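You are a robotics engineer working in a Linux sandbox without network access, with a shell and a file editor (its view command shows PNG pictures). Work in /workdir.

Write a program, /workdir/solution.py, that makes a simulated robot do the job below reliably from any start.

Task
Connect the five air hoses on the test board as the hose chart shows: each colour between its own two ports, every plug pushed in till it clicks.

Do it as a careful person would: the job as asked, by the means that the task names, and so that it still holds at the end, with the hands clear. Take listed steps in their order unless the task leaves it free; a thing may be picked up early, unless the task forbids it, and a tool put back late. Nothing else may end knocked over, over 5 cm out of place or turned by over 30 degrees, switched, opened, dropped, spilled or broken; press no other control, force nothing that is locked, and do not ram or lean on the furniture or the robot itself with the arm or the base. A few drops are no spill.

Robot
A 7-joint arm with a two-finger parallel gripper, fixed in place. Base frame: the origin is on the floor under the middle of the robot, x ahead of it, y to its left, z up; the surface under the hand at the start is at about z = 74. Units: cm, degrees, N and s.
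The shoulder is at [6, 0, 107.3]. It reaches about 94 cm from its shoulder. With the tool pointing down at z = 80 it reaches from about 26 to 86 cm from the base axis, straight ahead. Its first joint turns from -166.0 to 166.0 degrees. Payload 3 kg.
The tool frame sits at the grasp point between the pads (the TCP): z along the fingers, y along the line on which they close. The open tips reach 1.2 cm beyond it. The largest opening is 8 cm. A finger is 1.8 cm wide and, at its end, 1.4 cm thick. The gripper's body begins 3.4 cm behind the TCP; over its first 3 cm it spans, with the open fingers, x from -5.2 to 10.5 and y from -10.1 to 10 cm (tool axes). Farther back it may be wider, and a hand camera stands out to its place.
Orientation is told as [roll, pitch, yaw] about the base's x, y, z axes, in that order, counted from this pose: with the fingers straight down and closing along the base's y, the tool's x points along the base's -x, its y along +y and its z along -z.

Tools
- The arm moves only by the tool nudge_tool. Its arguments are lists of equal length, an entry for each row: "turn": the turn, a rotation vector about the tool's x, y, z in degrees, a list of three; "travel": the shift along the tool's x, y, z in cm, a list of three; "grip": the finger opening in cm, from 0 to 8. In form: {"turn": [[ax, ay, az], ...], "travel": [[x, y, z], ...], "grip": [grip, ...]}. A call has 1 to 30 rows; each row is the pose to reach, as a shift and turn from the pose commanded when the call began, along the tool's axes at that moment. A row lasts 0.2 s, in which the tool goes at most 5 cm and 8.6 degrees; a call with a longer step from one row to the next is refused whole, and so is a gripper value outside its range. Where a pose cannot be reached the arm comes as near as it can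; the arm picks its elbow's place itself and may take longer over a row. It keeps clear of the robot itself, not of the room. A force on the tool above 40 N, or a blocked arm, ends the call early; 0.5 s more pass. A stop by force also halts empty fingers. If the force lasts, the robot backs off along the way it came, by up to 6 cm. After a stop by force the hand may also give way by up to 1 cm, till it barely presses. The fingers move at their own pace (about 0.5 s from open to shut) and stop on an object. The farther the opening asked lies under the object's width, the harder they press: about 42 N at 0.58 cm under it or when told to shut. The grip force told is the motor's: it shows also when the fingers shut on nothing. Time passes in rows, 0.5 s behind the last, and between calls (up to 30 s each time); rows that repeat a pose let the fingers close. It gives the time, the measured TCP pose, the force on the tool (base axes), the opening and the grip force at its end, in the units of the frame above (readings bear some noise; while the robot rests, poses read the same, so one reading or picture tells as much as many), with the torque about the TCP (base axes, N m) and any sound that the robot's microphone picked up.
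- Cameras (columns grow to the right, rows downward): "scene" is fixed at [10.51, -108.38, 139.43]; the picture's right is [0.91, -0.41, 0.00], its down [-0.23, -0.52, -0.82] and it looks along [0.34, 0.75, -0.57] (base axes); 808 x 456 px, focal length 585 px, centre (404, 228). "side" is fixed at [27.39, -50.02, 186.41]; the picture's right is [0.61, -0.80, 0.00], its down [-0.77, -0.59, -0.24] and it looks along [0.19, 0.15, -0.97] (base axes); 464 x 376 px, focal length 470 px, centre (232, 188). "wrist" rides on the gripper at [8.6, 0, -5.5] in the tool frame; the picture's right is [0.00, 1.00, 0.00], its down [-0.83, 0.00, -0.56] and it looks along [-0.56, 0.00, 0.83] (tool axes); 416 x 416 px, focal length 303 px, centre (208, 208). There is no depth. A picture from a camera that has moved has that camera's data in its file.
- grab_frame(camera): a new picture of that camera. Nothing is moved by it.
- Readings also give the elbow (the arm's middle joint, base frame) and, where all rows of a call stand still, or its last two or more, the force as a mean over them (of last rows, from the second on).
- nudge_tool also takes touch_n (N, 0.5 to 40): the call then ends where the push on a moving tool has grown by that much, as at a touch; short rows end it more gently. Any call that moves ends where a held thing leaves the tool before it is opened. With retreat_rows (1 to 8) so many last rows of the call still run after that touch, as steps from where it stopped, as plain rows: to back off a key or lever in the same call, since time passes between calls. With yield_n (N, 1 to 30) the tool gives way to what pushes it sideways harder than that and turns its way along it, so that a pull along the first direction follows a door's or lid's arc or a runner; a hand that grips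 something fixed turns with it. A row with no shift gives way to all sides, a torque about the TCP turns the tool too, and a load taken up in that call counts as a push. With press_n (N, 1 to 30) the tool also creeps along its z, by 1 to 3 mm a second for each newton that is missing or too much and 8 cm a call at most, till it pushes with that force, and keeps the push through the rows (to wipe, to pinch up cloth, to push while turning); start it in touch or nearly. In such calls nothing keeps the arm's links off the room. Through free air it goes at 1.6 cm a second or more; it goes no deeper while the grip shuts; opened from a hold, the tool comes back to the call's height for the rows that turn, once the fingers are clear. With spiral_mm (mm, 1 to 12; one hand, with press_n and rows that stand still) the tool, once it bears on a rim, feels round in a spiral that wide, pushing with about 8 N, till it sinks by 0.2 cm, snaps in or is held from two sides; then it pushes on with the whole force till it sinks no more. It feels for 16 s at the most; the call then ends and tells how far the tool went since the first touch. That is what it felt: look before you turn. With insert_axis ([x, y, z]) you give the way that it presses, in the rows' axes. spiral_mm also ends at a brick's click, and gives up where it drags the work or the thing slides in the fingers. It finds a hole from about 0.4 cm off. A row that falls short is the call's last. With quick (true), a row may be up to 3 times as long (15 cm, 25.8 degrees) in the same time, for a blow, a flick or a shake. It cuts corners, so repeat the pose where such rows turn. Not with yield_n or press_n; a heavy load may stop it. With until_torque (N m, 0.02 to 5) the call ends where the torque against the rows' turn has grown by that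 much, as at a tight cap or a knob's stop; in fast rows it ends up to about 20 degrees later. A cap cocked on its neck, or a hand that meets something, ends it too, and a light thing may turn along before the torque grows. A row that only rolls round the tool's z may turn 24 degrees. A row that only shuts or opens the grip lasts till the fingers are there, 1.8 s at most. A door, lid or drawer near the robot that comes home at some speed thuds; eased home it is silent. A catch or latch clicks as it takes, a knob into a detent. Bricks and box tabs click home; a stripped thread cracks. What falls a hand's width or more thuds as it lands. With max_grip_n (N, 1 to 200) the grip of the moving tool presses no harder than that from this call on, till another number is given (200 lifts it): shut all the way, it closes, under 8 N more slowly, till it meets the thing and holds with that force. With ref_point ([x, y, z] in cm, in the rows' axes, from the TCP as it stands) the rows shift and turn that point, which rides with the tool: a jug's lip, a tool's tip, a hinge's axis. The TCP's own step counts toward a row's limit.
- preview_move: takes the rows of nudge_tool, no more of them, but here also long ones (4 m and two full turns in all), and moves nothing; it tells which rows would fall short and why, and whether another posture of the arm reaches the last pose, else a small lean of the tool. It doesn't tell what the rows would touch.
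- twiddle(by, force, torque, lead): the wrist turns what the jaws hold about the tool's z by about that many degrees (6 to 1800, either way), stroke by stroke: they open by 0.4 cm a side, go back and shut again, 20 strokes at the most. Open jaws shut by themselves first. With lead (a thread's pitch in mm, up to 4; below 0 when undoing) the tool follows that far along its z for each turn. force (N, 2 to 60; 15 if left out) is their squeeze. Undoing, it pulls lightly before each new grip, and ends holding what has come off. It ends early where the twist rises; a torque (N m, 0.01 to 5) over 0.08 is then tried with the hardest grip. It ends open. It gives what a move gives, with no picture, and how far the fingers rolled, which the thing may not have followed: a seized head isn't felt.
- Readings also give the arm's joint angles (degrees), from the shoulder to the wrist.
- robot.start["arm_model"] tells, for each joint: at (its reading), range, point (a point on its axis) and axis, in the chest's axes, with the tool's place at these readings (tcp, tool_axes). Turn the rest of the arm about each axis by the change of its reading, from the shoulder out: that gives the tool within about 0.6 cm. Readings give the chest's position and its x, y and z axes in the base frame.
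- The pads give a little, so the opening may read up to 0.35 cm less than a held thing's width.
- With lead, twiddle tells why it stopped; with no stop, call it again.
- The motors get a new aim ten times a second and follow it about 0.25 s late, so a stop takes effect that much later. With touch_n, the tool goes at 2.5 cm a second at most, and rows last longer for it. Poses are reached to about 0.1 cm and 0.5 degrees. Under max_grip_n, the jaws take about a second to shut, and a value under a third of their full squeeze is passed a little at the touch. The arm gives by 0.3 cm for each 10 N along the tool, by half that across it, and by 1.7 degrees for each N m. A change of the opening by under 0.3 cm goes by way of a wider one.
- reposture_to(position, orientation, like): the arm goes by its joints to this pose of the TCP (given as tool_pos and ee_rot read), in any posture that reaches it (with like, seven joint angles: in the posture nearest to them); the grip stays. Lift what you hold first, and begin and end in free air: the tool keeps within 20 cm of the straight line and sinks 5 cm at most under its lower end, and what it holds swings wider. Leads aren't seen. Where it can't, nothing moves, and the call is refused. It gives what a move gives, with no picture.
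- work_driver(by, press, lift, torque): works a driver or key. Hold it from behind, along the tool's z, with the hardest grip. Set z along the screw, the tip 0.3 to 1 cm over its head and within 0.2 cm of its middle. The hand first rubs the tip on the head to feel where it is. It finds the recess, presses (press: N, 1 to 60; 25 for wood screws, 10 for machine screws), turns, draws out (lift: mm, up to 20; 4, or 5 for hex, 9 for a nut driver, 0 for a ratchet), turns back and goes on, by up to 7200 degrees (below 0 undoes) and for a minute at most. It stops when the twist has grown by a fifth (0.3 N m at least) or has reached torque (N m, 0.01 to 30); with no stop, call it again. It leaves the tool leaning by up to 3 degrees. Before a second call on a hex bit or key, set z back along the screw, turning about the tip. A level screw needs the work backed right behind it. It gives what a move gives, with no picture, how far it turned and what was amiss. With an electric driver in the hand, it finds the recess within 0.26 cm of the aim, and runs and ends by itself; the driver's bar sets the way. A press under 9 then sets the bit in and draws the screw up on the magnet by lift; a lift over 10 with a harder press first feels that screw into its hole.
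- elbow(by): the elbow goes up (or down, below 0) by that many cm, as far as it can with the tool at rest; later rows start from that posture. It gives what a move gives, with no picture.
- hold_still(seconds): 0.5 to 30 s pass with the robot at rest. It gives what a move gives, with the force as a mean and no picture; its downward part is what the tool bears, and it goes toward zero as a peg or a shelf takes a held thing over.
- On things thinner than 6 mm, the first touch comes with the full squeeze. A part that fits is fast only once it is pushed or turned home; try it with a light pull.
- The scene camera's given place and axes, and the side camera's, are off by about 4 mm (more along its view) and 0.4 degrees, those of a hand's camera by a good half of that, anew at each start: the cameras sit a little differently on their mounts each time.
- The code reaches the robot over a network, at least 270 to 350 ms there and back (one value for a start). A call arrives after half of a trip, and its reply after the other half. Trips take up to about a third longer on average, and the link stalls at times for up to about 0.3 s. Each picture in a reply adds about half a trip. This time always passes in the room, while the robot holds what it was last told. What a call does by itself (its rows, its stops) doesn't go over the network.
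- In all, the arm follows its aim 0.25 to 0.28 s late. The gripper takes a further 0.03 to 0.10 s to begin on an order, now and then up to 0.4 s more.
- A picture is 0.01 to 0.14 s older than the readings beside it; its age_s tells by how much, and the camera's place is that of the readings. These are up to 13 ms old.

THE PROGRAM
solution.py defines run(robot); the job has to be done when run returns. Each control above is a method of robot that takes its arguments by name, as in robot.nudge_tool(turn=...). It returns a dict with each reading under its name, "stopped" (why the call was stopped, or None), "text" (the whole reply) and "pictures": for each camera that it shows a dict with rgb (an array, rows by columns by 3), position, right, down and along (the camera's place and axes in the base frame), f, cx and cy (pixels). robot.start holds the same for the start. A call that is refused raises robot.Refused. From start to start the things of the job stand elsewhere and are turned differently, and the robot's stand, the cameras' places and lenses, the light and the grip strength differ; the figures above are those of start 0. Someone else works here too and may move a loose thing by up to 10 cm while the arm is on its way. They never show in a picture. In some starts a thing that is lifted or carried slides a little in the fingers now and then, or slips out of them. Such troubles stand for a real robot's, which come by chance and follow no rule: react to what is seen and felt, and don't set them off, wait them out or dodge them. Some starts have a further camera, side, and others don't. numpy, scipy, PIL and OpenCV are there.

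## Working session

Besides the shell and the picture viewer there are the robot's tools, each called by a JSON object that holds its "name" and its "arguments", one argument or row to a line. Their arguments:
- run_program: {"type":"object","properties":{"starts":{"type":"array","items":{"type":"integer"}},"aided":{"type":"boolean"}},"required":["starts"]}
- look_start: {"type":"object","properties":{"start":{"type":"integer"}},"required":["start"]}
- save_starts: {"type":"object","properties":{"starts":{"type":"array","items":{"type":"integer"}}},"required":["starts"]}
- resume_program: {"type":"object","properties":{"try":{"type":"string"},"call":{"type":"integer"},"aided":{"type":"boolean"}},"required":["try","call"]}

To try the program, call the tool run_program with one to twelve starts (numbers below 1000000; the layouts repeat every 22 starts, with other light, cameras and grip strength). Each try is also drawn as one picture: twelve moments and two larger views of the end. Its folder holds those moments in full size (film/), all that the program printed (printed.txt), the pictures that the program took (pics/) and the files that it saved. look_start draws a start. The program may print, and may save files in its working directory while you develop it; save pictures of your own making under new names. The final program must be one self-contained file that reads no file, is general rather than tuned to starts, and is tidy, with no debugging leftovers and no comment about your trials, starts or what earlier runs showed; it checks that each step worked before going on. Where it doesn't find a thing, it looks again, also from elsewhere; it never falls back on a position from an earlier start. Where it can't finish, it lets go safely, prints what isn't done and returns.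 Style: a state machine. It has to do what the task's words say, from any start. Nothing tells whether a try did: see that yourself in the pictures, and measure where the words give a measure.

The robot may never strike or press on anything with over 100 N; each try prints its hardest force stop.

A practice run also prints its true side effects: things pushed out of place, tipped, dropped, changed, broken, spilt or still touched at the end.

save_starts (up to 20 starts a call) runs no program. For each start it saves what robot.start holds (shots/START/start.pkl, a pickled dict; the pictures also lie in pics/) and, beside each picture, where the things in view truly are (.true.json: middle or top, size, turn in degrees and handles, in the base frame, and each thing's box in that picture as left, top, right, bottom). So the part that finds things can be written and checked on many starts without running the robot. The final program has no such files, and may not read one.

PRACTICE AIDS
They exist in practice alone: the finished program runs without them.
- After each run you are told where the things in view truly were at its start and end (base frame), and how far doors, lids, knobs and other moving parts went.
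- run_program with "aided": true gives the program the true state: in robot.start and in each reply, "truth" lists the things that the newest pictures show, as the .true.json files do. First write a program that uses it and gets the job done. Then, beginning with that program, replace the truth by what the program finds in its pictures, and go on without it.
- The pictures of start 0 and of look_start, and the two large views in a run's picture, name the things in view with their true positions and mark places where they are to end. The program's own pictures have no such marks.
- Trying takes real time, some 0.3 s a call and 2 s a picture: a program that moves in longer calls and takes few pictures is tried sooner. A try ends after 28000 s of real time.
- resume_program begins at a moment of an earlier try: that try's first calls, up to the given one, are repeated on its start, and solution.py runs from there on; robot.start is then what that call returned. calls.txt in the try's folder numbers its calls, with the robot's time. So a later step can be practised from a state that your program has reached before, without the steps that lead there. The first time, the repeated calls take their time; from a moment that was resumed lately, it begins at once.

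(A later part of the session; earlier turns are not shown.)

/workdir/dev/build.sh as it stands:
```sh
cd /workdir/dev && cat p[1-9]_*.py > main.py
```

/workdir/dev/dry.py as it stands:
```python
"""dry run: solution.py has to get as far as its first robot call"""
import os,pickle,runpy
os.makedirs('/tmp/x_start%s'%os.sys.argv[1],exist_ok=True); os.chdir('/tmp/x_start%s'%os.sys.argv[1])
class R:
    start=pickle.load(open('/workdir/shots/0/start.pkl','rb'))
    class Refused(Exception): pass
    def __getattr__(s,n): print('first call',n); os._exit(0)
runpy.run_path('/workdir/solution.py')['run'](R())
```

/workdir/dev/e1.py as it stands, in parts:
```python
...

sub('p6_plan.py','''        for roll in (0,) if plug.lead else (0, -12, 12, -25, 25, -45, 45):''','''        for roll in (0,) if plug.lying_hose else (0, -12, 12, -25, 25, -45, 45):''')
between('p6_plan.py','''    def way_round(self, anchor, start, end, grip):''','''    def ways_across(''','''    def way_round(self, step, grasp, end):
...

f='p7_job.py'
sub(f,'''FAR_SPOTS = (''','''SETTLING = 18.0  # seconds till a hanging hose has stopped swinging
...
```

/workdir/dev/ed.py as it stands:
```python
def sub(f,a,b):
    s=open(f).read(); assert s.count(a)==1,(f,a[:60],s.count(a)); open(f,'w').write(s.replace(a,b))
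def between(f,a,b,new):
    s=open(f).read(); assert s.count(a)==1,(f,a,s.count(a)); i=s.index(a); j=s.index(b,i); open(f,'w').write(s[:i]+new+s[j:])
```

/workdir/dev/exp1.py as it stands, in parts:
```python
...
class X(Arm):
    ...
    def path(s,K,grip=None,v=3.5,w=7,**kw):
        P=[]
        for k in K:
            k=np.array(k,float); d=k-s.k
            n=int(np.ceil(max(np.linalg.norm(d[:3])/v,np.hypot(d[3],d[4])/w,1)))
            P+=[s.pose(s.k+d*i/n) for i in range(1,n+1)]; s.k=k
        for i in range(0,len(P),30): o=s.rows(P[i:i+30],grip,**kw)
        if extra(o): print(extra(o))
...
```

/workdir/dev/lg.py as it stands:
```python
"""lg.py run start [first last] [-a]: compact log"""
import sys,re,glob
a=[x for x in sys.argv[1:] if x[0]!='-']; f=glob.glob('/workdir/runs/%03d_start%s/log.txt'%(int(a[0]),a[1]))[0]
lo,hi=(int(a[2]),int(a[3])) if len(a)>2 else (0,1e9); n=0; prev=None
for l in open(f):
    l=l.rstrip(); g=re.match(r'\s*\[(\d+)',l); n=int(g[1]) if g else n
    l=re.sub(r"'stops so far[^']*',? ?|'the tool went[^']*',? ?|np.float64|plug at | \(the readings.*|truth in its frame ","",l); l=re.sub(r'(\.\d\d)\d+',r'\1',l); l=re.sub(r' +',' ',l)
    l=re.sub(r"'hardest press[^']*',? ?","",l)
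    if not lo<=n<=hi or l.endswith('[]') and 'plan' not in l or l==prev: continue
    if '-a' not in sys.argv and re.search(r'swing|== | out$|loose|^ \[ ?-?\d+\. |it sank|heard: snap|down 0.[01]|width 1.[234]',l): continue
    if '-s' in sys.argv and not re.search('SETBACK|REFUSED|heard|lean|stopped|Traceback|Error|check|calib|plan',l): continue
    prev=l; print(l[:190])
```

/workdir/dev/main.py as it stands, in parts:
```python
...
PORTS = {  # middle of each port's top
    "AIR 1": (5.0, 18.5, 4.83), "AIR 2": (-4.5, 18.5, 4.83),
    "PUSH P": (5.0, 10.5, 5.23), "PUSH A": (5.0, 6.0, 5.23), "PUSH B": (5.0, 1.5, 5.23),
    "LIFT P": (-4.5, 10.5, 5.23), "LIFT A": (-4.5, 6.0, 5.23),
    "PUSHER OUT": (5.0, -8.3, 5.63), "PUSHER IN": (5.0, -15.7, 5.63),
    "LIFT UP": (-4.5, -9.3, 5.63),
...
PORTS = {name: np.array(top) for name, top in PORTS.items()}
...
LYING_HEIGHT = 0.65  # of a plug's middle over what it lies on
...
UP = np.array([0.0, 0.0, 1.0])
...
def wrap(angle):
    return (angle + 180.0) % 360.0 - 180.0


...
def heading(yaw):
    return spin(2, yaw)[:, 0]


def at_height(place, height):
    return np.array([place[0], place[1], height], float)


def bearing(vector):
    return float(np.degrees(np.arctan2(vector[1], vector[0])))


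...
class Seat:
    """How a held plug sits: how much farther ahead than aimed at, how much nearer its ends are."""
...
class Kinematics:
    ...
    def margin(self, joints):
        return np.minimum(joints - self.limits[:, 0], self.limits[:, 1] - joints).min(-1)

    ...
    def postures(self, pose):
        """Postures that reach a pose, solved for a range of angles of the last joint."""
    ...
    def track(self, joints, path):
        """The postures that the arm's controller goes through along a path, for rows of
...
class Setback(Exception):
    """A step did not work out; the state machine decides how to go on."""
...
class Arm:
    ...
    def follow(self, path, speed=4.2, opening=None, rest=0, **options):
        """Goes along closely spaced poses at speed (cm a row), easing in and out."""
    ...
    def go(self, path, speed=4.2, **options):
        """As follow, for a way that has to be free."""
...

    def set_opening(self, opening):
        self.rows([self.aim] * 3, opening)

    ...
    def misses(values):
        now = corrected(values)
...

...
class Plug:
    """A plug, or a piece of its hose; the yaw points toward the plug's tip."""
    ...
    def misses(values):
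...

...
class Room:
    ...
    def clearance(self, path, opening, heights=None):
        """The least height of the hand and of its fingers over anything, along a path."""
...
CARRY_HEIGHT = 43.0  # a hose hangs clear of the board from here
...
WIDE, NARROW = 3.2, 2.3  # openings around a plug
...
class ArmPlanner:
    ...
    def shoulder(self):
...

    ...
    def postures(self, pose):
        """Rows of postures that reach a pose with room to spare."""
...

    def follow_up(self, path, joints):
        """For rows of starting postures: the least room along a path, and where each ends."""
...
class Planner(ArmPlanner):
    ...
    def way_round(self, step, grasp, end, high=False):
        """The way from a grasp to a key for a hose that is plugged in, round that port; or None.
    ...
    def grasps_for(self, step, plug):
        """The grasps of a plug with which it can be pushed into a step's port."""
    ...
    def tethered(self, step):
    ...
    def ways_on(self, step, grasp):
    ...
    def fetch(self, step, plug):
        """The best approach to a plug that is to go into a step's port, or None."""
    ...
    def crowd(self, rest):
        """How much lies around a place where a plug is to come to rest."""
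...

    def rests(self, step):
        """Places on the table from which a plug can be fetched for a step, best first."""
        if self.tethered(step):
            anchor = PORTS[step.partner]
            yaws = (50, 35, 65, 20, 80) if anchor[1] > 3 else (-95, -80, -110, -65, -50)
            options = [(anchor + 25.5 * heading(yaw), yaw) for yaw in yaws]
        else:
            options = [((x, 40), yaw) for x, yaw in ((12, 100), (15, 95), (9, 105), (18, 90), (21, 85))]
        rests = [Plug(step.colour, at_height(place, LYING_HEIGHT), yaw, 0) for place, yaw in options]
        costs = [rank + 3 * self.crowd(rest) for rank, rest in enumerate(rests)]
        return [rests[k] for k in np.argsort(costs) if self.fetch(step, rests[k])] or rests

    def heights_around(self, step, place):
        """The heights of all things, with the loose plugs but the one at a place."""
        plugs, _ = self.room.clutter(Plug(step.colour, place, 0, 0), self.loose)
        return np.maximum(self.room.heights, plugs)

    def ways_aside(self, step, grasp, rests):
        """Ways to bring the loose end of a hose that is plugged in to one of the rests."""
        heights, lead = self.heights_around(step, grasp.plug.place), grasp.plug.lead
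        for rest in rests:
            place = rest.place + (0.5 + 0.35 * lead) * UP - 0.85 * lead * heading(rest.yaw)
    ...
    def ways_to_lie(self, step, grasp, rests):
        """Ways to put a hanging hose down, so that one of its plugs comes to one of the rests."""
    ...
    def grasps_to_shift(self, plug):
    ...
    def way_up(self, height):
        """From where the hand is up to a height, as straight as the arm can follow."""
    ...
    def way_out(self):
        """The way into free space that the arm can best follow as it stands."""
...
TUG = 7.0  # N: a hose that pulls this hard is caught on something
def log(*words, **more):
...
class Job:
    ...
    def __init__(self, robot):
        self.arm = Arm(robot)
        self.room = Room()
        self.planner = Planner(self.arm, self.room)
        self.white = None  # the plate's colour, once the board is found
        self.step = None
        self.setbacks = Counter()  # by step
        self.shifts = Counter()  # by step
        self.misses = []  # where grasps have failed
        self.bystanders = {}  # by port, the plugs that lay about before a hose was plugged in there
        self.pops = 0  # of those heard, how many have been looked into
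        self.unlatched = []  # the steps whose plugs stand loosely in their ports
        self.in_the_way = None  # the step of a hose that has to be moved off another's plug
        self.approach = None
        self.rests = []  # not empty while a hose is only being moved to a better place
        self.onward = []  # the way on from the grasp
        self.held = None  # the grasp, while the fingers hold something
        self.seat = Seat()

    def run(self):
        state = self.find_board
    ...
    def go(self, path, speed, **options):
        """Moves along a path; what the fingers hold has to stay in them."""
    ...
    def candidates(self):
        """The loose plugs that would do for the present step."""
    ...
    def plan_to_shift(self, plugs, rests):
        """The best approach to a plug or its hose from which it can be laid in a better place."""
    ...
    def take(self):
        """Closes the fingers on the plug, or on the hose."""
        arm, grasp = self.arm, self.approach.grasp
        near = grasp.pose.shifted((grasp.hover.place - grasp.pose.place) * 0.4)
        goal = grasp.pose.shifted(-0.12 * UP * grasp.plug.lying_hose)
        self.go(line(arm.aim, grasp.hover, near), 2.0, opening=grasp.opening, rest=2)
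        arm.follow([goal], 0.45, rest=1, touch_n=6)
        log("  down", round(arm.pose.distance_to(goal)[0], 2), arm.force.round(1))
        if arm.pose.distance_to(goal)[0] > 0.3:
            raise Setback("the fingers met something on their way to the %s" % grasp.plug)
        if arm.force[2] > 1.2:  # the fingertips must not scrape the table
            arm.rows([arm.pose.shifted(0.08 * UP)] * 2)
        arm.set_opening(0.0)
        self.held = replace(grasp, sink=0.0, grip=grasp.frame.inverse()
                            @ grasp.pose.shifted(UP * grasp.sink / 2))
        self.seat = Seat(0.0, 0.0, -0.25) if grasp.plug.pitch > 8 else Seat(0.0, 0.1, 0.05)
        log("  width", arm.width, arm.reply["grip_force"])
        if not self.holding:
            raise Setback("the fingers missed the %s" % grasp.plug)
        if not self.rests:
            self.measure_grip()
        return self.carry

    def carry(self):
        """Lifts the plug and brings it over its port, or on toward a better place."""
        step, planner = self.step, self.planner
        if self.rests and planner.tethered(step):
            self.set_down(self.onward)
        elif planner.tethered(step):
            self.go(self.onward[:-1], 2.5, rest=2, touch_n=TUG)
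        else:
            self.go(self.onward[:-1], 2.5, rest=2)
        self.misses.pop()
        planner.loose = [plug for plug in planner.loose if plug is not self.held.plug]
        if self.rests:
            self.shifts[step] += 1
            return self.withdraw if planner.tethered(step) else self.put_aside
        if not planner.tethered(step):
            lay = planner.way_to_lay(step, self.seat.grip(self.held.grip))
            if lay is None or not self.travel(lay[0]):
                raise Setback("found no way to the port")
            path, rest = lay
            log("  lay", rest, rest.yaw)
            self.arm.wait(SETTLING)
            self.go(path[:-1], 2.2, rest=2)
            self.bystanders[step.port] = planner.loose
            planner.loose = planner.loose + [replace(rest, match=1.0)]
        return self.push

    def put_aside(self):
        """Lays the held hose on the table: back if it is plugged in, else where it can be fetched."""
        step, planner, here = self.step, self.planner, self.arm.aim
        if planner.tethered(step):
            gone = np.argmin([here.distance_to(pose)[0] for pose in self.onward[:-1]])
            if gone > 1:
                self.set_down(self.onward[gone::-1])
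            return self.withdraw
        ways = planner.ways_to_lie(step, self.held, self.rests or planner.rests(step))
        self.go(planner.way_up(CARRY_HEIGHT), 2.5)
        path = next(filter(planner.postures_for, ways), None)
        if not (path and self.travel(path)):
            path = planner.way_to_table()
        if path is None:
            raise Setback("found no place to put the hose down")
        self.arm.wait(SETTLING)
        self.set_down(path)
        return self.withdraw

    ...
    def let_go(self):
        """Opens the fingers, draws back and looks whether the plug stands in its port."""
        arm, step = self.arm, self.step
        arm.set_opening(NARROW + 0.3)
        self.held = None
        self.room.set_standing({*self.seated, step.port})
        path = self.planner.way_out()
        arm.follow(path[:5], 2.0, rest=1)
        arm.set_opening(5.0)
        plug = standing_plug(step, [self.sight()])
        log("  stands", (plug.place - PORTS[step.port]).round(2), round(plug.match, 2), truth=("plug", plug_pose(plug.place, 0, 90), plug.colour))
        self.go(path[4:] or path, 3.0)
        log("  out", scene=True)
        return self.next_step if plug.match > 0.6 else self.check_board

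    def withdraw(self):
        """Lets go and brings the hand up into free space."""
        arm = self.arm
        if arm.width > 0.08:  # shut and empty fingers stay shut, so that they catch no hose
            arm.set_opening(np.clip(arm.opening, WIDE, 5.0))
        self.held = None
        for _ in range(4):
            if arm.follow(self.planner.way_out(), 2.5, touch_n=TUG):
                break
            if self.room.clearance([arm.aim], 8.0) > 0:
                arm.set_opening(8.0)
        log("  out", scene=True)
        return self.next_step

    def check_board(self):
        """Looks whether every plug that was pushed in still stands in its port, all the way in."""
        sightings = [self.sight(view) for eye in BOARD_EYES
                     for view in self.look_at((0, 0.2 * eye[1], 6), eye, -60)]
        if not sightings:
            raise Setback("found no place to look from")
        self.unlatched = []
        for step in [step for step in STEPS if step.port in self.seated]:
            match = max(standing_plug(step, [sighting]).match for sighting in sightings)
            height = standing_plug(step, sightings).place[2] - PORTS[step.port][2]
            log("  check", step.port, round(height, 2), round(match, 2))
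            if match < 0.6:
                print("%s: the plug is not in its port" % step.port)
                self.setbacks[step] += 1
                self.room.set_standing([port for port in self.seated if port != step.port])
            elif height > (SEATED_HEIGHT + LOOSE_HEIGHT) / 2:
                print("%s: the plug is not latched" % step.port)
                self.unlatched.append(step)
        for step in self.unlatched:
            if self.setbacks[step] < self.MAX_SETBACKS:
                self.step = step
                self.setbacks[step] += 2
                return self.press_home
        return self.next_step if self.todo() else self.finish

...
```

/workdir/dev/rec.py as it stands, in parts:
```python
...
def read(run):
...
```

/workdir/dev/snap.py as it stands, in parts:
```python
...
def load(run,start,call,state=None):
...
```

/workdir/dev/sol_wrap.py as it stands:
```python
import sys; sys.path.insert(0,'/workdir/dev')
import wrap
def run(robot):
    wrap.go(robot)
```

```bash
cd /workdir/dev; export OMP_NUM_THREADS=1; grep -h " check " ../runs/030_*/log.txt | awk '{print $(NF-1), $NF}' | sort -k2 -n | tr '\n' ';' ; echo; cat why.py; cat > t39.py <<'EOF'
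import snap,sys
from main import *
J=snap.load(30,16,396,'find_plug'); J=snap.load(30,16,445); P=J.planner; st=J.step
print(J.at,P.shoulder.round(),[ (str(p),round(p.yaw),round(p.pitch)) for p in P.loose],J.seated)
for x,y,yaw in((-7.2,-33.3,-118),(-7.2,-33.3,-100),(-7.2,-33.3,-88),(-4.5,-32.5,-100),(-4.5,-32.5,-125),(-7.7,-35.6,-87),(-6.7,-34.7,-95)):
    p=Plug('green',np.array([x,y,.65]),yaw,0); P.loose=[q for q in P.loose if q.colour!='green']+[p]
    G=P.grasps_for(st,p); out=[]
    for g in G[:8]:
        j=P.postures(g.pose); W=list(P.ways_on(st,g))[:6]
        out.append((len(j),[int(P.follow_up(w,j)[0].max()) for w in W] if len(j) else None))
    print(x,y,yaw,len(G),out[:4],P.fetch(st,p) is not None)
EOF
python t39.py
```

```text
1.26 -0.01;-126.24 0.0;-5.8 0.0;-7.71 0.0;-8.03 0.0;1.23 0.0;1.28 0.0;1.29 0.0;1.44 0.0;2.09 0.07;1.8 0.58;1.62 0.6;1.07 0.8;1.21 0.8;1.22 0.8;1.0 0.81;1.07 0.81;1.14 0.81;1.15 0.81;0.99 0.82;1.08 0.82;1.1 0.82;1.17 0.82;1.03 0.83;1.06 0.83;1.14 0.83;1.05 0.84;1.15 0.84;1.18 0.84;1.09 0.85;1.09 0.85;1.09 0.85;1.1 0.85;1.11 0.85;1.17 0.85;1.11 0.86;1.13 0.86;1.07 0.87;1.08 0.87;1.11 0.87;1.1 0.88;1.12 0.88;1.17 0.88;1.11 0.89;1.14 0.89;1.17 0.89;1.18 0.89;1.19 0.89;1.25 0.89;1.0 0.9;1.13 0.9;1.15 0.9;1.19 0.9;1.21 0.9;1.07 0.91;1.09 0.91;1.09 0.91;1.09 0.91;1.16 0.91;1.16 0.91;1.19 0.91;1.2 0.91;1.21 0.91;1.21 0.91;1.19 0.92;1.2 0.92;1.2 0.92;1.13 0.93;1.13 0.93;1.19 0.93;1.2 0.93;1.22 0.93;1.16 0.94;1.26 0.94;1.19 0.95;1.12 0.96;1.17 0.97;
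"""why.py run start call [state]: why each grasp of the candidates fails"""
import snap,sys
from main import *
np.set_printoptions(suppress=True,precision=0,linewidth=200)
def why(J,plug,n=8):
    P=J.planner; st=J.step; K=P.kinematics
    G=P.grasps_for(st,plug); print(plug,round(plug.yaw),round(plug.pitch),'shoulder',P.shoulder,len(G),'grasps')
    for g in G[:n]:
        j=K.postures(J.arm.board@g.pose); ar=P.arm_room(j) if len(j) else np.zeros(0); ok=P.postures(g.pose); o=[]
        for _,w in zip(range(6),P.ways_on(st,g)):
            if len(ok):
                h,room=K.track(ok,[J.arm.board@p for p in w]); cl=P.arm_room(h.reshape(-1,7)).reshape(len(w),-1); k=np.minimum(room,cl.min(0)).argmax()
                o.append('%d/%d@%d'%(max(room[k],-99),max(cl[:,k].min(),-99),cl[:,k].argmin()))
        print('  slant %d roll %d cost %d'%(np.degrees(np.arccos(g.grip.axes[0,2])),g.roll,g.cost),'ik',len(j),'best arm',ar.max().round() if len(j) else None,'ok',len(ok),o,'downs',len(list(P.ways_down(g))))
if __name__=='__main__':
    a=list(map(int,sys.argv[1:4])); J=snap.load(*a,sys.argv[4] if len(sys.argv)>4 else None); print(J.at,J.step.port)
    for p in J.candidates(): why(J,p)
(444, 'inspect') [-30.  34.  33.] [('blue plug at [14.3 -8.2  0.6]', 76, 0), ('blue plug at [  7.6 -42.1   0.6]', -103, 0), ('green plug at [ -7.2 -33.3   0.6]', -117, 0), ('yellow plug at [ -1.3 -42.    0.9]', -88, 12), ('yellow plug at [ 11.6 -71.    1.8]', 127, 45), ('yellow plug at [ 10.9 -70.3   2.8]', 137, 46), ('red plug at [ 12.  -39.2   0.6]', -107, 0), ('red plug at [21.2 -5.7  0.6]', 75, 0), ('red plug at [ 11.5 -97.7   5.5]', 115, 64)] ['AIR 2', 'PUSHER IN', 'LIFT UP', 'LIFT P']
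-7.2 -33.3 -118 1 [(0, None)] False
-7.2 -33.3 -100 1 [(0, None)] False
-7.2 -33.3 -88 1 [(51, [6, 6, 6])] True
-4.5 -32.5 -100 1 [(0, None)] False
-4.5 -32.5 -125 1 [(0, None)] False
-7.7 -35.6 -87 1 [(62, [20, 13, 14])] True
-6.7 -34.7 -95 1 [(72, [6, 6, 6])] True
```

```bash
cd /workdir/dev; export OMP_NUM_THREADS=1; cat > /tmp/e.py <<'EOF'
from ed import *
f='p7_job.py'
sub(f,'''        elif planner.tethered(step):
            self.go(self.onward[:-1], 2.5, rest=2, touch_n=TUG)
        else:
            self.go(self.onward[:-1], 2.5, rest=2)
        self.misses.pop()
''','''        else:
            self.go(self.onward[:-1], 2.5, rest=2, touch_n=TUG)
        self.lifted = not planner.tethered(step)
        self.misses.pop()
''')
sub(f,'''        self.seat = Seat()

    def run''','''        self.lifted = False  # whether the held hose hangs free
        self.seat = Seat()

    def run''')
sub(f,'''        if not self.holding:
            raise Setback("the fingers missed''','''        self.lifted = False
        if not self.holding:
            self.held = None
            raise Setback("the fingers missed''')
sub(f,'''        """Lays the held hose on the table: back if it is plugged in, else where it can be fetched."""
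        step, planner, here = self.step, self.planner, self.arm.aim
        if planner.tethered(step):
''','''        """Lays the held hose down: where it can be fetched if it hangs free, else where it lay."""
        step, planner, here = self.step, self.planner, self.arm.aim
        if not self.lifted:
''')
sub(f,"        self.go(planner.way_up(CARRY_HEIGHT), 2.5)\n","        self.go(planner.way_up(CARRY_HEIGHT), 2.5, touch_n=TUG)\n")
sub(f,'''        if arm.width > 0.08:  # shut and empty fingers stay shut, so that they catch no hose
''','''        if self.held is None or arm.width > 0.08:  # fingers that lost a hose must not catch it
''')
sub(f,'''            if arm.follow(self.planner.way_out(), 2.5, touch_n=TUG):
                break
            if self.room.clearance([arm.aim], 8.0) > 0:
                arm.set_opening(8.0)
''','''            clear = arm.follow(self.planner.way_out(), 2.5, touch_n=TUG)
            if self.room.clearance([arm.aim], 8.0) > 0:
                arm.set_opening(8.0)
            if clear:
                break
''')
sub(f,"            if match < 0.6:\n","            if match < 0.7:\n")
sub(f,'''        self.go(path[4:] or path, 3.0)
        log("  out", scene=True)
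        return self.next_step if plug.match > 0.6 else self.check_board''','''        if not arm.follow(path[4:] or path, 3.0, touch_n=TUG):
            self.withdraw()
        log("  out", scene=True)
        return self.next_step if plug.match > 0.6 else self.check_board''')
f='p6_plan.py'
between(f,"    def rests(self, step):","    def heights_around(",'''    def rests(self, step):
        """Places on the table from which a plug can be fetched for a step, best first."""
        if self.tethered(step):
            anchor = PORTS[step.partner]
            yaws = ((50, 35, 65, 20, 80, 0, -20) if anchor[1] > 3
                    else (-95, -80, -110, -65, -50, -30, -10))
            options = [(anchor + 25.5 * heading(yaw), yaw) for yaw in yaws]
        else:
            options = [((x, 40), yaw)
                       for x, yaw in ((12, 100), (15, 95), (9, 105), (18, 90), (21, 85))]
        rests = [Plug(step.colour, at_height(place, LYING_HEIGHT), yaw, 0)
                 for place, yaw in options]
        costs = {}
        for rank, rest in enumerate(rests):
            if self.fetch(step, rest):  # a plug seldom comes to lie just as it was meant to
                risk = sum(not self.fetch(step, replace(rest, yaw=rest.yaw + turn))
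                           for turn in (-20, 20))
                costs[rank] = rank + 3 * self.crowd(rest) + 6 * risk
        return [rests[rank] for rank in sorted(costs, key=costs.get)] or rests

''')
EOF
PYTHONPATH=. python /tmp/e.py && sh build.sh && cat > t40.py <<'EOF'
import snap,sys,time
from main import *
for run,s,c in ((30,16,321),(30,16,359),(30,16,445),(30,16,995),(30,16,702),(29,20,222),(29,20,574)):
    J=snap.load(run,s,c,'inspect'); t=time.time(); R=J.planner.rests(J.step)
    a=J.plan_to_shift(J.candidates(),R)
    print(s,c,J.step.port,[(r.place[:2].round().tolist(),r.yaw) for r in R],a and str(a.grasp.plug),round(time.time()-t,1))
EOF
python t40.py
```

```text
16 321 LIFT A [([-7.0, -35.0], -95), ([-0.0, -34.0], -80)] green plug at [-15.8 -31.2   0.6] 1.0
16 359 LIFT A [([-13.0, -33.0], -110), ([-0.0, -34.0], -80)] green plug at [ -7.1 -33.5   0.6] 1.0
16 445 LIFT A [([-13.0, -33.0], -110), ([-0.0, -34.0], -80)] green plug at [ -7.2 -33.3   0.6] 1.3
16 995 PUSH B [([9.0, -41.0], -80), ([3.0, -41.0], -95)] yellow plug at [ -2.9 -41.6   0.6] 0.9
16 702 PUSHER OUT [([12.0, 40.0], 100), ([15.0, 40.0], 95), ([9.0, 40.0], 105), ([18.0, 40.0], 90), ([21.0, 40.0], 85)] red plug at [ 12.  -39.1   0.6] 3.0
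20 222 LIFT A [([-13.0, -33.0], -110), ([-7.0, -35.0], -95), ([-0.0, -34.0], -80)] None 1.8
20 574 PUSH B [([-4.0, -40.0], -110), ([21.0, -35.0], -50), ([16.0, -39.0], -65), ([9.0, -41.0], -80), ([3.0, -41.0], -95)] yellow plug at [  2.8 -43.1   0.6] 1.5
```

```bash
cd /workdir/dev; export OMP_NUM_THREADS=1; cat > /tmp/e.py <<'EOF'
from ed import *
f='p6_plan.py'
between(f,"    def ways_aside(self, step, grasp, rests):","    def ways_to_lie(",'''    def ways_aside(self, step, grasp, rests):
        """Ways to bring the loose end of a hose that is plugged in to one of the rests."""
        heights, lead = self.heights_around(step, grasp.plug.place), grasp.plug.lead
        now = bearing(grasp.plug.place - PORTS[step.partner])
        far = [rest for rest in rests[:2] if abs(wrap(now - rest.yaw)) > 50]
        for rest, high in [(rest, True) for rest in far] + [(rest, False) for rest in rests]:
            place = rest.place + (0.5 + 0.35 * lead) * UP - 0.85 * lead * heading(rest.yaw)
            path = self.way_round(step, grasp, [*place, rest.yaw, 5 + min(lead, 10), 0], high)
            if path and self.room.clearance(path[-1:], WIDE, heights) > 0:
                yield path

''')
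EOF
PYTHONPATH=. python /tmp/e.py && sh build.sh && cat > t41.py <<'EOF'
import snap,sys,time
from main import *
J=snap.load(29,20,222,'inspect'); P=J.planner; R=P.rests(J.step); p=J.candidates()[0]; print(P.shoulder,p,p.yaw)
for g in P.grasps_to_shift(p)[:5]:
    j=P.postures(g.pose); o=[]
    for w in list(P.ways_aside(J.step,g,R))[:6]:
        if len(j):
            h,room=P.kinematics.track(j,[J.arm.board@q for q in w]); k=room.argmax(); m=P.kinematics.margin(h[:,k]); o.append((round(max(q.place[2] for q in w)),int(room[k]),int(m.argmin()),len(w),h[m.argmin(),k].round().astype(int).tolist()))
    print(round(g.cost),g.roll,len(j),o[:3])
print(J.plan_to_shift([p],R) is not None)
EOF
python t41.py
```

```text
[-41.39879559  18.46444955  33.33595384] green plug at [14.1 -4.5  1. ] 66.859916042543
0 0 24 [(28, -80, 62, 68, [-56, -104, 106, 126, 98, 48, 200]), (28, -64, 60, 66, [121, 103, -75, 121, 107, 44, 184]), (20, 7, 54, 60, [77, 53, -34, 101, 149, -25, 105])]
2 0 25 [(28, -72, 62, 68, [112, 80, -72, 125, 87, 45, 192]), (28, -59, 60, 66, [110, 79, -70, 118, 90, 42, 178]), (20, -73, 54, 60, [111, 77, -70, 125, 85, 42, 192])]
3 12 22 [(28, -79, 62, 68, [118, 87, -68, 126, 88, 32, 199]), (28, -59, 60, 66, [-74, -69, 123, 119, 87, 12, 178]), (20, 8, 54, 60, [78, 53, -36, 100, 153, -25, 102])]
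5 12 22 [(28, -72, 62, 68, [115, 89, -75, 125, 92, 53, 192]), (28, -59, 60, 66, [113, 88, -75, 118, 96, 51, 179]), (20, -72, 54, 60, [114, 84, -73, 125, 89, 48, 192])]
6 12 19 [(28, -69, 62, 68, [109, 90, -81, 121, 94, 72, 188]), (28, -59, 60, 66, [107, 90, -81, 114, 94, 71, 178]), (20, -68, 54, 60, [108, 86, -79, 121, 91, 69, 188])]
True
```

```bash
cd /workdir/dev; export OMP_NUM_THREADS=1; cp sol_wrap.py ../solution.py; python -u dry.py 126; ls ../runs/030_start17; df -h /workdir | tail -1; du -sh ../runs
```

```text
first call grab_frame
calls.txt
film
film.png
log.txt
pics
printed.txt
rec.pkl
snap.pkl
solution.py
/dev/vda        252G  4.3G   77G   6% /
2.7G	../runs
```

{"name": "run_program", "arguments": {
  "starts": [126,127,128,129,130,131,110,111]
}}

```text
start 126: the program ran to its end; ended at 1951 s after 706 calls; force stops 0; side effects: none; picture: runs/035_start126/film.png
truly, at the start (base frame, cm): blue air hose middle [47.5, -59.7, 74.4]; blue hose plug middle [51.0, -42.6, 74.6], turned -11.0 degrees; blue hose plug middle [44.0, -76.7, 74.6], turned -11.0 degrees; blue air hose middle [55.2, -15.0, 74.4]; blue hose plug middle [55.8, 2.4, 74.6], turned -2.0 degrees; blue hose plug middle [54.6, -32.4, 74.6], turned -2.0 degrees; red air hose middle [53.1, -57.1, 74.4]; red hose plug middle [57.8, -40.3, 74.6], turned -16.0 degrees; red hose plug middle [48.4, -73.8, 74.6], turned -16.0 degrees; yellow air hose middle [52.4, -7.1, 74.4]; yellow hose plug middle [53.3, 10.3, 74.6], turned -3.0 degrees; yellow hose plug middle [51.4, -24.4, 74.6], turned -3.0 degrees; green air hose middle [62.2, -16.0, 74.4]; green hose plug middle [64.6, 1.2, 74.6], turned -8.0 degrees; green hose plug middle [59.9, -33.3, 74.6], turned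 -8.0 degrees
truly, at the end (base frame, cm): blue air hose middle [41.4, -15.9, 86.3]; blue hose plug middle [41.5, -24.0, 80.4], turned -78.0 degrees; blue hose plug middle [41.5, -16.0, 80.0], turned -32.0 degrees; blue air hose middle [32.1, -17.9, 89.1]; blue hose plug middle [32.0, -24.0, 80.4], turned 115.0 degrees; blue hose plug middle [32.0, -16.0, 80.0], turned 63.0 degrees; red air hose middle [42.2, -37.9, 82.5]; red hose plug middle [41.4, -28.5, 80.4], turned -119.0 degrees; red hose plug middle [41.5, -42.8, 80.8], turned 92.0 degrees; yellow air hose middle [42.5, -43.3, 87.6]; yellow hose plug middle [41.5, -33.0, 80.4], turned -151.0 degrees; yellow hose plug middle [41.5, -50.2, 80.8], turned 109.0 degrees; green air hose middle [33.8, -37.2, 88.6]; green hose plug middle [32.0, -43.8, 80.8], turned -80.0 degrees; green hose plug middle [32.0, -28.5, 80.4], turned 30.0 degrees
AIR 2: cannot get at the blue plug at [16.5 26.1  0.9]
PUSH P: cannot get at the blue plug at [18.  37.2  0.8]
PUSH P: cannot get at the blue plug at [20.9 32.4  0.6]
All five hoses are connected.

start 127: the program ran to its end; ended at 946 s after 320 calls; force stops 0; side effects: none; picture: runs/035_start127/film.png
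truly, at the start (base frame, cm): blue air hose middle [74.7, 26.5, 74.4]; blue hose plug middle [61.1, 37.4, 74.6], turned 51.0 degrees; blue hose plug middle [88.2, 15.6, 74.6], turned 51.0 degrees; blue air hose middle [46.4, 53.2, 74.4]; blue hose plug middle [38.4, 68.7, 74.6], turned 27.0 degrees; blue hose plug middle [54.4, 37.8, 74.6], turned 27.0 degrees; red air hose middle [75.1, 15.1, 74.4]; red hose plug middle [63.4, 27.9, 74.6], turned 42.0 degrees; red hose plug middle [86.9, 2.3, 74.6], turned 42.0 degrees; yellow air hose middle [39.1, 48.4, 74.4]; yellow hose plug middle [27.5, 61.4, 74.6], turned 42.0 degrees; yellow hose plug middle [50.6, 35.4, 74.6], turned 42.0 degrees; green air hose middle [37.3, 58.9, 74.4]; green hose plug middle [25.1, 71.3, 74.6], turned 45.0 degrees; green hose plug middle [49.4, 46.4, 74.7], turned 45.0 degrees
truly, at the end (base frame, cm): blue air hose middle [34.0, 39.1, 86.7]; blue hose plug middle [39.2, 33.6, 80.4], turned -46.0 degrees; blue hose plug middle [33.6, 39.2, 80.0], turned 15.0 degrees; blue air hose middle [27.9, 31.2, 88.9]; blue hose plug middle [26.9, 32.5, 80.0], turned -84.0 degrees; blue hose plug middle [32.5, 26.9, 80.4], turned -20.0 degrees; red air hose middle [50.4, 23.8, 83.4]; red hose plug middle [42.5, 30.3, 80.4], turned -103.0 degrees; red hose plug middle [52.5, 20.3, 80.8], turned 136.0 degrees; yellow air hose middle [53.5, 20.6, 87.7]; yellow hose plug middle [57.7, 15.0, 80.8], turned -37.0 degrees; yellow hose plug middle [45.6, 27.2, 80.4], turned 75.0 degrees; green air hose middle [43.7, 18.8, 88.2]; green hose plug middle [46.5, 12.9, 80.8], turned -33.0 degrees; green hose plug middle [35.7, 23.7, 80.3], turned 75.0 degrees
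All five hoses are connected.

start 128: the program ran to its end; ended at 1496 s after 586 calls; force stops 0; side effects: none; picture: runs/035_start128/film.png
truly, at the start (base frame, cm): blue air hose middle [49.3, 56.5, 74.4]; blue hose plug middle [31.9, 56.0, 74.7], turned 88.0 degrees; blue hose plug middle [66.7, 56.7, 74.6], turned 91.0 degrees; blue air hose middle [8.7, 69.9, 74.4]; blue hose plug middle [-7.6, 75.3, 74.6], turned 65.0 degrees; blue hose plug middle [25.9, 67.8, 74.6], turned 88.0 degrees; red air hose middle [37.6, 55.6, 74.4]; red hose plug middle [20.6, 59.4, 74.6], turned 78.0 degrees; red hose plug middle [54.6, 51.7, 74.6], turned 77.0 degrees; yellow air hose middle [5.3, 53.0, 74.6]; yellow hose plug middle [-11.6, 50.3, 74.7], turned 92.0 degrees; yellow hose plug middle [22.2, 54.6, 74.7], turned 88.0 degrees; green air hose middle [1.6, 67.0, 74.4]; green hose plug middle [-15.7, 68.7, 74.6], turned 85.0 degrees; green hose plug middle [18.9, 65.0, 74.6], turned 83.0 degrees
truly, at the end (base frame, cm): blue air hose middle [6.9, 47.2, 87.7]; blue hose plug middle [6.0, 46.5, 80.0], turned -122.0 degrees; blue hose plug middle [14.0, 46.5, 80.4], turned 150.0 degrees; blue air hose middle [8.3, 36.6, 89.2]; blue hose plug middle [14.0, 37.0, 80.4], turned -153.0 degrees; blue hose plug middle [6.0, 37.0, 80.0], turned 173.0 degrees; red air hose middle [26.9, 48.7, 88.2]; red hose plug middle [18.5, 46.5, 80.4], turned -91.0 degrees; red hose plug middle [32.8, 46.5, 80.8], turned 165.0 degrees; yellow air hose middle [5.2, 53.9, 74.7]; yellow hose plug middle [-11.5, 51.6, 74.7], turned 85.0 degrees; yellow hose plug middle [20.6, 61.2, 74.7], turned 126.0 degrees; green air hose middle [27.7, 38.1, 88.6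]; green hose plug middle [33.8, 37.0, 80.8], turned -19.0 degrees; green hose plug middle [18.5, 37.0, 80.4], turned 121.0 degrees
PUSHER IN: the arm stopped short: stopped in row 2: the force on the tool changed by as much as was asked; the commanded pose now lies on the row's line, as far along as the tool got
PUSHER IN: the arm stopped short: stopped in row 2: the force on the tool changed by as much as was asked; the commanded pose now lies on the row's line, as far along as the tool got
PUSHER IN: the arm stopped short: stopped in row 2: the force on the tool changed by as much as was asked; the commanded pose now lies on the row's line, as far along as the tool got
PUSHER IN: cannot get at the yellow hose at [13.5 15.4  0.2]
PUSHER IN: the arm stopped short: stopped in row 2: the force on the tool changed by as much as was asked; the commanded pose now lies on the row's line, as far along as the tool got
PUSHER IN: the arm stopped short: stopped in row 6: the force on the tool changed by as much as was asked; the commanded pose now lies on the row's line, as far along as the tool got
PUSHER IN: the arm stopped short: stopped in row 5: the force on the tool changed by as much as was asked; the commanded pose now lies on the row's line, as far along as the tool got
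AIR 2: the arm stopped short: stopped in row 4: the held thing left the tool; the commanded pose is now the measured one
AIR 2: found no way for the arm
LIFT A: the arm stopped short: stopped in row 6: the held thing left the tool; the commanded pose is now the measured one
Not done: no latched plug in PUSHER IN, PUSH B

start 129: the program ran to its end; ended at 1454 s after 460 calls; force stops 0; side effects: none; picture: runs/035_start129/film.png
truly, at the start (base frame, cm): blue air hose middle [29.4, 66.9, 75.0]; blue hose plug middle [15.7, 70.6, 74.7], turned 98.0 degrees; blue hose plug middle [30.9, 53.6, 74.8], turned 156.0 degrees; blue air hose middle [13.6, 67.6, 74.4]; blue hose plug middle [-3.8, 67.5, 74.6], turned 91.0 degrees; blue hose plug middle [31.0, 68.3, 74.6], turned 93.0 degrees; red air hose middle [47.1, 57.1, 74.4]; red hose plug middle [29.6, 57.1, 74.6], turned 87.0 degrees; red hose plug middle [64.5, 57.7, 74.6], turned 92.0 degrees; yellow air hose middle [6.1, 59.2, 74.8]; yellow hose plug middle [-11.0, 57.0, 74.7], turned 105.0 degrees; yellow hose plug middle [23.1, 56.7, 74.7], turned -105.0 degrees; green air hose middle [9.2, 56.1, 74.4]; green hose plug middle [-7.6, 51.5, 74.6], turned 99.0 degrees; green hose plug middle [25.3, 62.4, 74.6], turned 114.0 degrees
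truly, at the end (base frame, cm): blue air hose middle [12.3, 47.2, 88.3]; blue hose plug middle [19.0, 46.6, 80.4], turned -120.0 degrees; blue hose plug middle [11.0, 46.5, 80.0], turned 178.0 degrees; blue air hose middle [12.7, 37.2, 89.0]; blue hose plug middle [19.0, 37.0, 80.4], turned -156.0 degrees; blue hose plug middle [10.9, 37.1, 80.0], turned 141.0 degrees; red air hose middle [33.9, 47.6, 83.6]; red hose plug middle [23.5, 46.5, 80.4], turned -63.0 degrees; red hose plug middle [37.8, 46.5, 80.8], turned -179.0 degrees; yellow air hose middle [37.9, 47.8, 87.7]; yellow hose plug middle [45.2, 46.5, 80.8], turned 64.0 degrees; yellow hose plug middle [28.0, 46.5, 80.4], turned 60.0 degrees; green air hose middle [32.1, 38.9, 88.7]; green hose plug middle [38.7, 37.0, 80.8], turned 7.0 degrees; green hose plug middle [23.5, 37.1, 80.4], turned 120.0 degrees
PUSH A: cannot get at the red plug at [ 12.7 -31.    1.1]
All five hoses are connected.

start 130: the program ran to its end; ended at 1390 s after 478 calls; force stops 0; side effects: none; picture: runs/035_start130/film.png
truly, at the start (base frame, cm): blue air hose middle [49.1, 51.3, 74.4]; blue hose plug middle [32.2, 55.4, 74.6], turned 76.0 degrees; blue hose plug middle [66.0, 47.1, 74.6], turned 76.0 degrees; blue air hose middle [-4.5, 59.6, 74.4]; blue hose plug middle [-21.9, 59.7, 74.6], turned 90.0 degrees; blue hose plug middle [12.9, 59.6, 74.6], turned 90.0 degrees; red air hose middle [43.3, 64.2, 74.4]; red hose plug middle [25.9, 64.1, 74.6], turned 90.0 degrees; red hose plug middle [60.7, 64.2, 74.6], turned 90.0 degrees; yellow air hose middle [3.0, 56.1, 74.4]; yellow hose plug middle [-14.4, 54.8, 74.6], turned 94.0 degrees; yellow hose plug middle [20.3, 57.4, 74.6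], turned 94.0 degrees; green air hose middle [-1.3, 64.2, 74.4]; green hose plug middle [-18.6, 64.9, 74.6], turned 88.0 degrees; green hose plug middle [16.1, 63.4, 74.6], turned 88.0 degrees
truly, at the end (base frame, cm): blue air hose middle [7.3, 47.4, 88.3]; blue hose plug middle [6.0, 46.4, 80.0], turned -172.0 degrees; blue hose plug middle [14.0, 46.6, 80.4], turned 176.0 degrees; blue air hose middle [7.7, 37.5, 89.1]; blue hose plug middle [14.0, 37.0, 80.4], turned -160.0 degrees; blue hose plug middle [5.9, 37.1, 80.0], turned 144.0 degrees; red air hose middle [28.3, 47.8, 83.6]; red hose plug middle [18.5, 46.5, 80.4], turned -57.0 degrees; red hose plug middle [32.8, 46.5, 80.8], turned -179.0 degrees; yellow air hose middle [33.7, 48.4, 85.4]; yellow hose plug middle [40.2, 46.5, 80.8], turned 6.0 degrees; yellow hose plug middle [23.0, 46.6, 80.4], turned 119.0 degrees; green air hose middle [27.4, 38.9, 88.5]; green hose plug middle [33.8, 37.0, 80.8], turned 11.0 degrees; green hose plug middle [18.5, 37.0, 80.4], turned 119.0 degrees
AIR 1: the fingers met something on their way to the blue hose at [  7.1 -34.5   0.2]
AIR 1: the fingers met something on their way to the blue hose at [  7.5 -31.6   0.2]
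AIR 1: the fingers met something on their way to the blue hose at [  7.9 -28.6   0.2]
AIR 1: the fingers met something on their way to the blue hose at [  9.3 -26.    0.2]
All five hoses are connected.

start 131: the program ran to its end; ended at 1003 s after 345 calls; force stops 0; side effects: none; picture: runs/035_start131/film.png
truly, at the start (base frame, cm): blue air hose middle [60.5, 24.1, 74.4]; blue hose plug middle [49.0, 37.1, 74.6], turned 41.0 degrees; blue hose plug middle [72.0, 11.0, 74.6], turned 41.0 degrees; blue air hose middle [29.2, 62.5, 74.4]; blue hose plug middle [16.4, 74.4, 74.6], turned 47.0 degrees; blue hose plug middle [41.9, 50.6, 74.6], turned 47.0 degrees; red air hose middle [69.7, 24.6, 74.4]; red hose plug middle [58.2, 37.7, 74.6], turned 41.0 degrees; red hose plug middle [81.1, 11.5, 74.6], turned 41.0 degrees; yellow air hose middle [27.4, 55.7, 74.4]; yellow hose plug middle [13.3, 65.9, 74.6], turned 54.0 degrees; yellow hose plug middle [41.5, 45.5, 74.6], turned 54.0 degrees; green air hose middle [44.8, 60.1, 74.4]; green hose plug middle [36.8, 75.5, 74.6], turned 27.0 degrees; green hose plug middle [52.8, 44.6, 74.6], turned 27.0 degrees
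truly, at the end (base frame, cm): blue air hose middle [26.5, 45.7, 86.4]; blue hose plug middle [32.2, 40.7, 80.4], turned -45.0 degrees; blue hose plug middle [26.5, 46.3, 80.0], turned 13.0 degrees; blue air hose middle [20.7, 38.3, 88.9]; blue hose plug middle [19.8, 39.6, 80.0], turned -86.0 degrees; blue hose plug middle [25.4, 33.9, 80.4], turned -20.0 degrees; red air hose middle [43.5, 30.9, 83.3]; red hose plug middle [35.4, 37.4, 80.4], turned -120.0 degrees; red hose plug middle [45.5, 27.4, 80.8], turned 135.0 degrees; yellow air hose middle [46.4, 27.8, 87.7]; yellow hose plug middle [50.7, 22.1, 80.8], turned -39.0 degrees; yellow hose plug middle [38.6, 34.3, 80.4], turned 73.0 degrees; green air hose middle [36.6, 26.0, 88.3]; green hose plug middle [39.4, 19.9, 80.8], turned -33.0 degrees; green hose plug middle [28.7, 30.8, 80.4], turned 85.0 degrees
PUSH A: cannot get at the red plug at [ 24.1 -23.8   0.9]
All five hoses are connected.

start 110: the program ran to its end; ended at 1176 s after 371 calls; force stops 0; side effects: none; picture: runs/035_start110/film.png
truly, at the start (base frame, cm): blue air hose middle [51.7, -51.4, 74.4]; blue hose plug middle [51.0, -34.0, 74.6], turned 2.0 degrees; blue hose plug middle [52.4, -68.8, 74.6], turned 2.0 degrees; blue air hose middle [55.5, -7.2, 74.4]; blue hose plug middle [55.5, 10.2, 74.6], turned 0.0 degrees; blue hose plug middle [55.5, -24.6, 74.6], turned 0.0 degrees; red air hose middle [56.4, -54.5, 74.4]; red hose plug middle [56.4, -37.1, 74.6], turned 0.0 degrees; red hose plug middle [56.4, -71.9, 74.6], turned 0.0 degrees; yellow air hose middle [49.3, -5.3, 74.4]; yellow hose plug middle [49.1, 12.1, 74.6], turned 1.0 degrees; yellow hose plug middle [49.5, -22.7, 74.6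], turned 1.0 degrees; green air hose middle [62.4, -5.8, 74.4]; green hose plug middle [63.6, 11.5, 74.6], turned -4.0 degrees; green hose plug middle [61.3, -23.2, 74.6], turned -4.0 degrees
truly, at the end (base frame, cm): blue air hose middle [42.0, -11.1, 86.8]; blue hose plug middle [41.5, -19.0, 80.4], turned -102.0 degrees; blue hose plug middle [41.5, -11.0, 80.0], turned -30.0 degrees; blue air hose middle [32.1, -13.1, 89.2]; blue hose plug middle [32.0, -19.0, 80.4], turned 115.0 degrees; blue hose plug middle [32.0, -11.0, 80.0], turned 81.0 degrees; red air hose middle [42.7, -33.9, 84.2]; red hose plug middle [41.5, -23.6, 80.4], turned 91.0 degrees; red hose plug middle [41.5, -37.8, 80.8], turned -148.0 degrees; yellow air hose middle [42.4, -38.3, 87.6]; yellow hose plug middle [41.5, -45.2, 80.8], turned -85.0 degrees; yellow hose plug middle [41.5, -28.0, 80.4], turned 32.0 degrees; green air hose middle [34.1, -32.5, 88.3]; green hose plug middle [32.0, -38.8, 80.8], turned -78.0 degrees; green hose plug middle [32.0, -23.5, 80.4], turned 29.0 degrees
All five hoses are connected.

start 111: the program ran to its end; ended at 935 s after 324 calls; force stops 0; side effects: none; picture: runs/035_start111/film.png
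truly, at the start (base frame, cm): blue air hose middle [64.2, 20.4, 74.4]; blue hose plug middle [53.2, 33.9, 74.6], turned 39.0 degrees; blue hose plug middle [75.2, 7.0, 74.6], turned 39.0 degrees; blue air hose middle [36.6, 57.7, 74.5]; blue hose plug middle [30.2, 73.4, 74.7], turned 7.0 degrees; blue hose plug middle [47.3, 44.1, 74.6], turned 46.0 degrees; red air hose middle [69.0, 29.1, 74.4]; red hose plug middle [54.9, 39.2, 74.6], turned 55.0 degrees; red hose plug middle [83.2, 19.0, 74.6], turned 55.0 degrees; yellow air hose middle [27.9, 58.6, 74.4]; yellow hose plug middle [15.1, 70.4, 74.6], turned 52.0 degrees; yellow hose plug middle [39.2, 45.4, 74.6], turned 37.0 degrees; green air hose middle [38.4, 60.1, 74.3]; green hose plug middle [26.6, 72.9, 74.7], turned 47.0 degrees; green hose plug middle [50.2, 47.3, 74.6], turned 43.0 degrees; hose chart middle [71.2, 54.0, 87.3], turned -66.0 degrees
truly, at the end (base frame, cm): blue air hose middle [26.8, 45.9, 86.4]; blue hose plug middle [32.2, 40.7, 80.4], turned -14.0 degrees; blue hose plug middle [26.5, 46.3, 80.0], turned 15.0 degrees; blue air hose middle [20.8, 38.3, 88.9]; blue hose plug middle [19.8, 39.6, 80.0], turned -84.0 degrees; blue hose plug middle [25.5, 33.9, 80.4], turned -19.0 degrees; red air hose middle [43.4, 31.3, 83.4]; red hose plug middle [45.5, 27.4, 80.8], turned -45.0 degrees; red hose plug middle [35.4, 37.4, 80.4], turned 75.0 degrees; yellow air hose middle [46.4, 27.6, 87.7]; yellow hose plug middle [38.6, 34.3, 80.4], turned -103.0 degrees; yellow hose plug middle [50.7, 22.1, 80.8], turned 141.0 degrees; green air hose middle [36.7, 25.8, 88.1]; green hose plug middle [28.6, 30.8, 80.4], turned -104.0 degrees; green hose plug middle [39.4, 19.9, 80.8],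 turned 147.0 degrees
All five hoses are connected.
```

```bash
cd /workdir/dev; export OMP_NUM_THREADS=1; cp main.py old/main_035.py; python lg.py 35 130 | cut -c1-150 | sed 's/; the commanded.*//' | grep -B4 -A1 "SETBACK" | grep -v "stopped in row" | head -40; python - <<'EOF'
import re
t=open('/workdir/runs/035_start130/log.txt').read()
print(re.findall(r'\[(\d+)\] SETBACK',t))
EOF
python lg.py 35 126 | cut -c1-170 | grep "plan\|SETBACK\|in the way\|width" | sed -n 4,45p
```

```text
[225] close [ 7.08 -34.51 0.25] -99.7 0.0 0.89 7.0 True
[225] grasp 28.33 0.0 0 90.0 [0. 0. 1.1] [ 0. -1. 0.] 3.2
[227] down 0.56 [-1. 0. 2.2]
[228] SETBACK the fingers met something on their way to the blue hose at [ 7.1 -34.5 0.2]
[241] plan ['blue [13.9 -7.8 0.6]', 'blue [ 5.6 -41.4 0.6]'] ('blue hose at [ 7.5 -31.6 0.2]', (-3.3), (9.33)) ['blue [12. 40. 0.6]']
[246] close [ 7.51 -31.56 0.25] -95.7 0.0 0.92 10.0 True
[246] grasp 13.33 0.0 0 90.0 [0. 0. 1.1] [-0.5 -0.9 -0. ] 3.2
[248] down 0.46 [0.6 0.5 1.7]
[249] SETBACK the fingers met something on their way to the blue hose at [ 7.5 -31.6 0.2]
[262] plan ['blue [13.9 -7.8 0.6]', 'blue [ 5.6 -41.3 0.8]'] ('blue hose at [ 8. -28.6 0.2]', (-2.0), (10.33)) ['blue [12. 40. 0.6]']
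[267] close [ 7.94 -28.56 0.25] -109.3 0.0 0.9 13.0 True
[267] grasp 10.33 0.0 0 90.0 [0. 0. 1.1] [ 0. -1. 0.] 3.2
[269] down 0.57 [-1. 0.8 2.3]
[270] SETBACK the fingers met something on their way to the blue hose at [ 7.9 -28.6 0.2]
[283] plan ['blue [13.9 -7.8 0.6]', 'blue [ 5.6 -41.3 0.9]'] ('blue hose at [ 9.3 -26. 0.2]', (-0.4), (11.33)) ['blue [12. 40. 0.6]']
[288] close [ 9.29 -25.98 0.25] -120.3 0.0 0.9 16.0 True
[288] grasp 31.33 0.0 0 90.0 [0. 0. 1.1] [ 0. -1. 0.] 3.2
[290] down 0.67 [-0.1 -1. 3.6]
[291] SETBACK the fingers met something on their way to the blue hose at [ 9.3 -26. 0.2]
[304] plan ['blue [13.9 -7.8 0.6]', 'blue [ 5.6 -41.4 0.6]'] ('blue hose at [ 12.9 -11.7 0.2]', (4.7), (15.33)) ['blue [12. 40. 0.6]']
['228', '249', '270', '291']
[127] plan ['blue [16.6 26.1 0.8]'] ('blue [16.6 26.1 0.8]', (-3.8), (0.0)) []
[133] SETBACK cannot get at the blue [16.5 26.1 0.9]
[143] plan ['blue [16.5 26.1 0.9]'] ('blue [16.5 26.1 0.9]', (-8.5), (0.0)) []
[168] plan ['green [ -7. -36.5 1.1]'] ('green [ -7. -36.5 1.1]', (-11.6), (0.0)) []
[196] plan ['red [21.3 -5.9 0.6]', 'red [ 12. -39.2 0.6]'] ('red [ 12. -39.2 0.6]', (-0.0), (1.66)) ['red [12. 40. 0.6]']
[223] plan ['red [20.9 6.8 0.6]', 'red [12.1 40.1 0.8]'] ('red [12.1 40.1 0.8]', (-12.0), (0.0)) []
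[254] plan ['blue [14.4 -8.2 0.6]', 'blue [ 7.5 -42. 0.6]'] ('blue [ 7.5 -42. 0.6]', (0.5), (1.66)) ['blue [12. 40. 0.6]']
[281] plan ['blue [20.8 6.7 0.6]', 'blue [11.9 40. 0.6]'] ('blue [11.9 40. 0.6]', (-8.8), (1.66)) []
[309] plan ['blue [15.7 40.5 0.6]'] None []
[324] plan ['blue [15.7 40.5 0.6]'] None []
[345] plan ['blue [15.7 40.5 0.6]'] None []
[365] width 0.43 29.7
[377] plan ['blue [20.7 34.9 0.6]'] ('blue [20.7 34.9 0.6]', (-6.0), (3.33)) ['blue [25.9 33.1 0.6]']
[397] plan ['blue [22.4 32.9 0.6]'] ('blue [22.4 32.9 0.6]', (-3.6), (1.66)) ['blue [21.4 38. 0.6]']
[418] plan ['blue [18. 37.1 0.8]'] None []
[433] plan ['blue [18. 37.1 0.6]'] ('blue [18. 37.1 0.6]', (-5.2), (5.0)) ['blue [25.9 33.1 0.6]']
[439] SETBACK cannot get at the blue [18. 37.2 0.8]
[449] plan ['blue [18. 37.2 0.8]'] None []
[464] plan ['blue [18. 37.2 0.8]'] None []
[485] plan ['blue [18. 37.2 0.8]'] None []
[505] width 0.4 30.1
[517] plan ['blue [20.9 32.4 0.8]'] ('blue [20.9 32.4 0.8]', (4.4), (8.33)) []
[523] SETBACK cannot get at the blue [20.9 32.4 0.6]
[533] plan ['blue [20.9 32.4 0.6]'] None []
[548] plan ['blue [20.9 32.4 0.6]'] None []
[570] plan ['blue [20.9 32.4 0.6]'] None []
[590] width 0.37 30.1
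[602] plan ['blue [18.9 36.8 0.8]'] ('blue [18.9 36.8 0.8]', (4.4), (0.0)) []
[629] plan ['red [ 17.2 -32.2 0.9]'] ('red [ 17.2 -32.2 0.9]', (-1.0), (1.66)) ['red [ 2.8 -33.7 0.6]']
[649] plan ['red [ 18.5 -25.9 1.2]'] ('red [ 18.5 -25.9 1.2]', (-7.7), (0.0)) []
[674] plan ['yellow [ -0.1 -43.4 0.9]'] ('yellow [ -0.1 -43.4 0.9]', (-8.6), (1.66)) []
```

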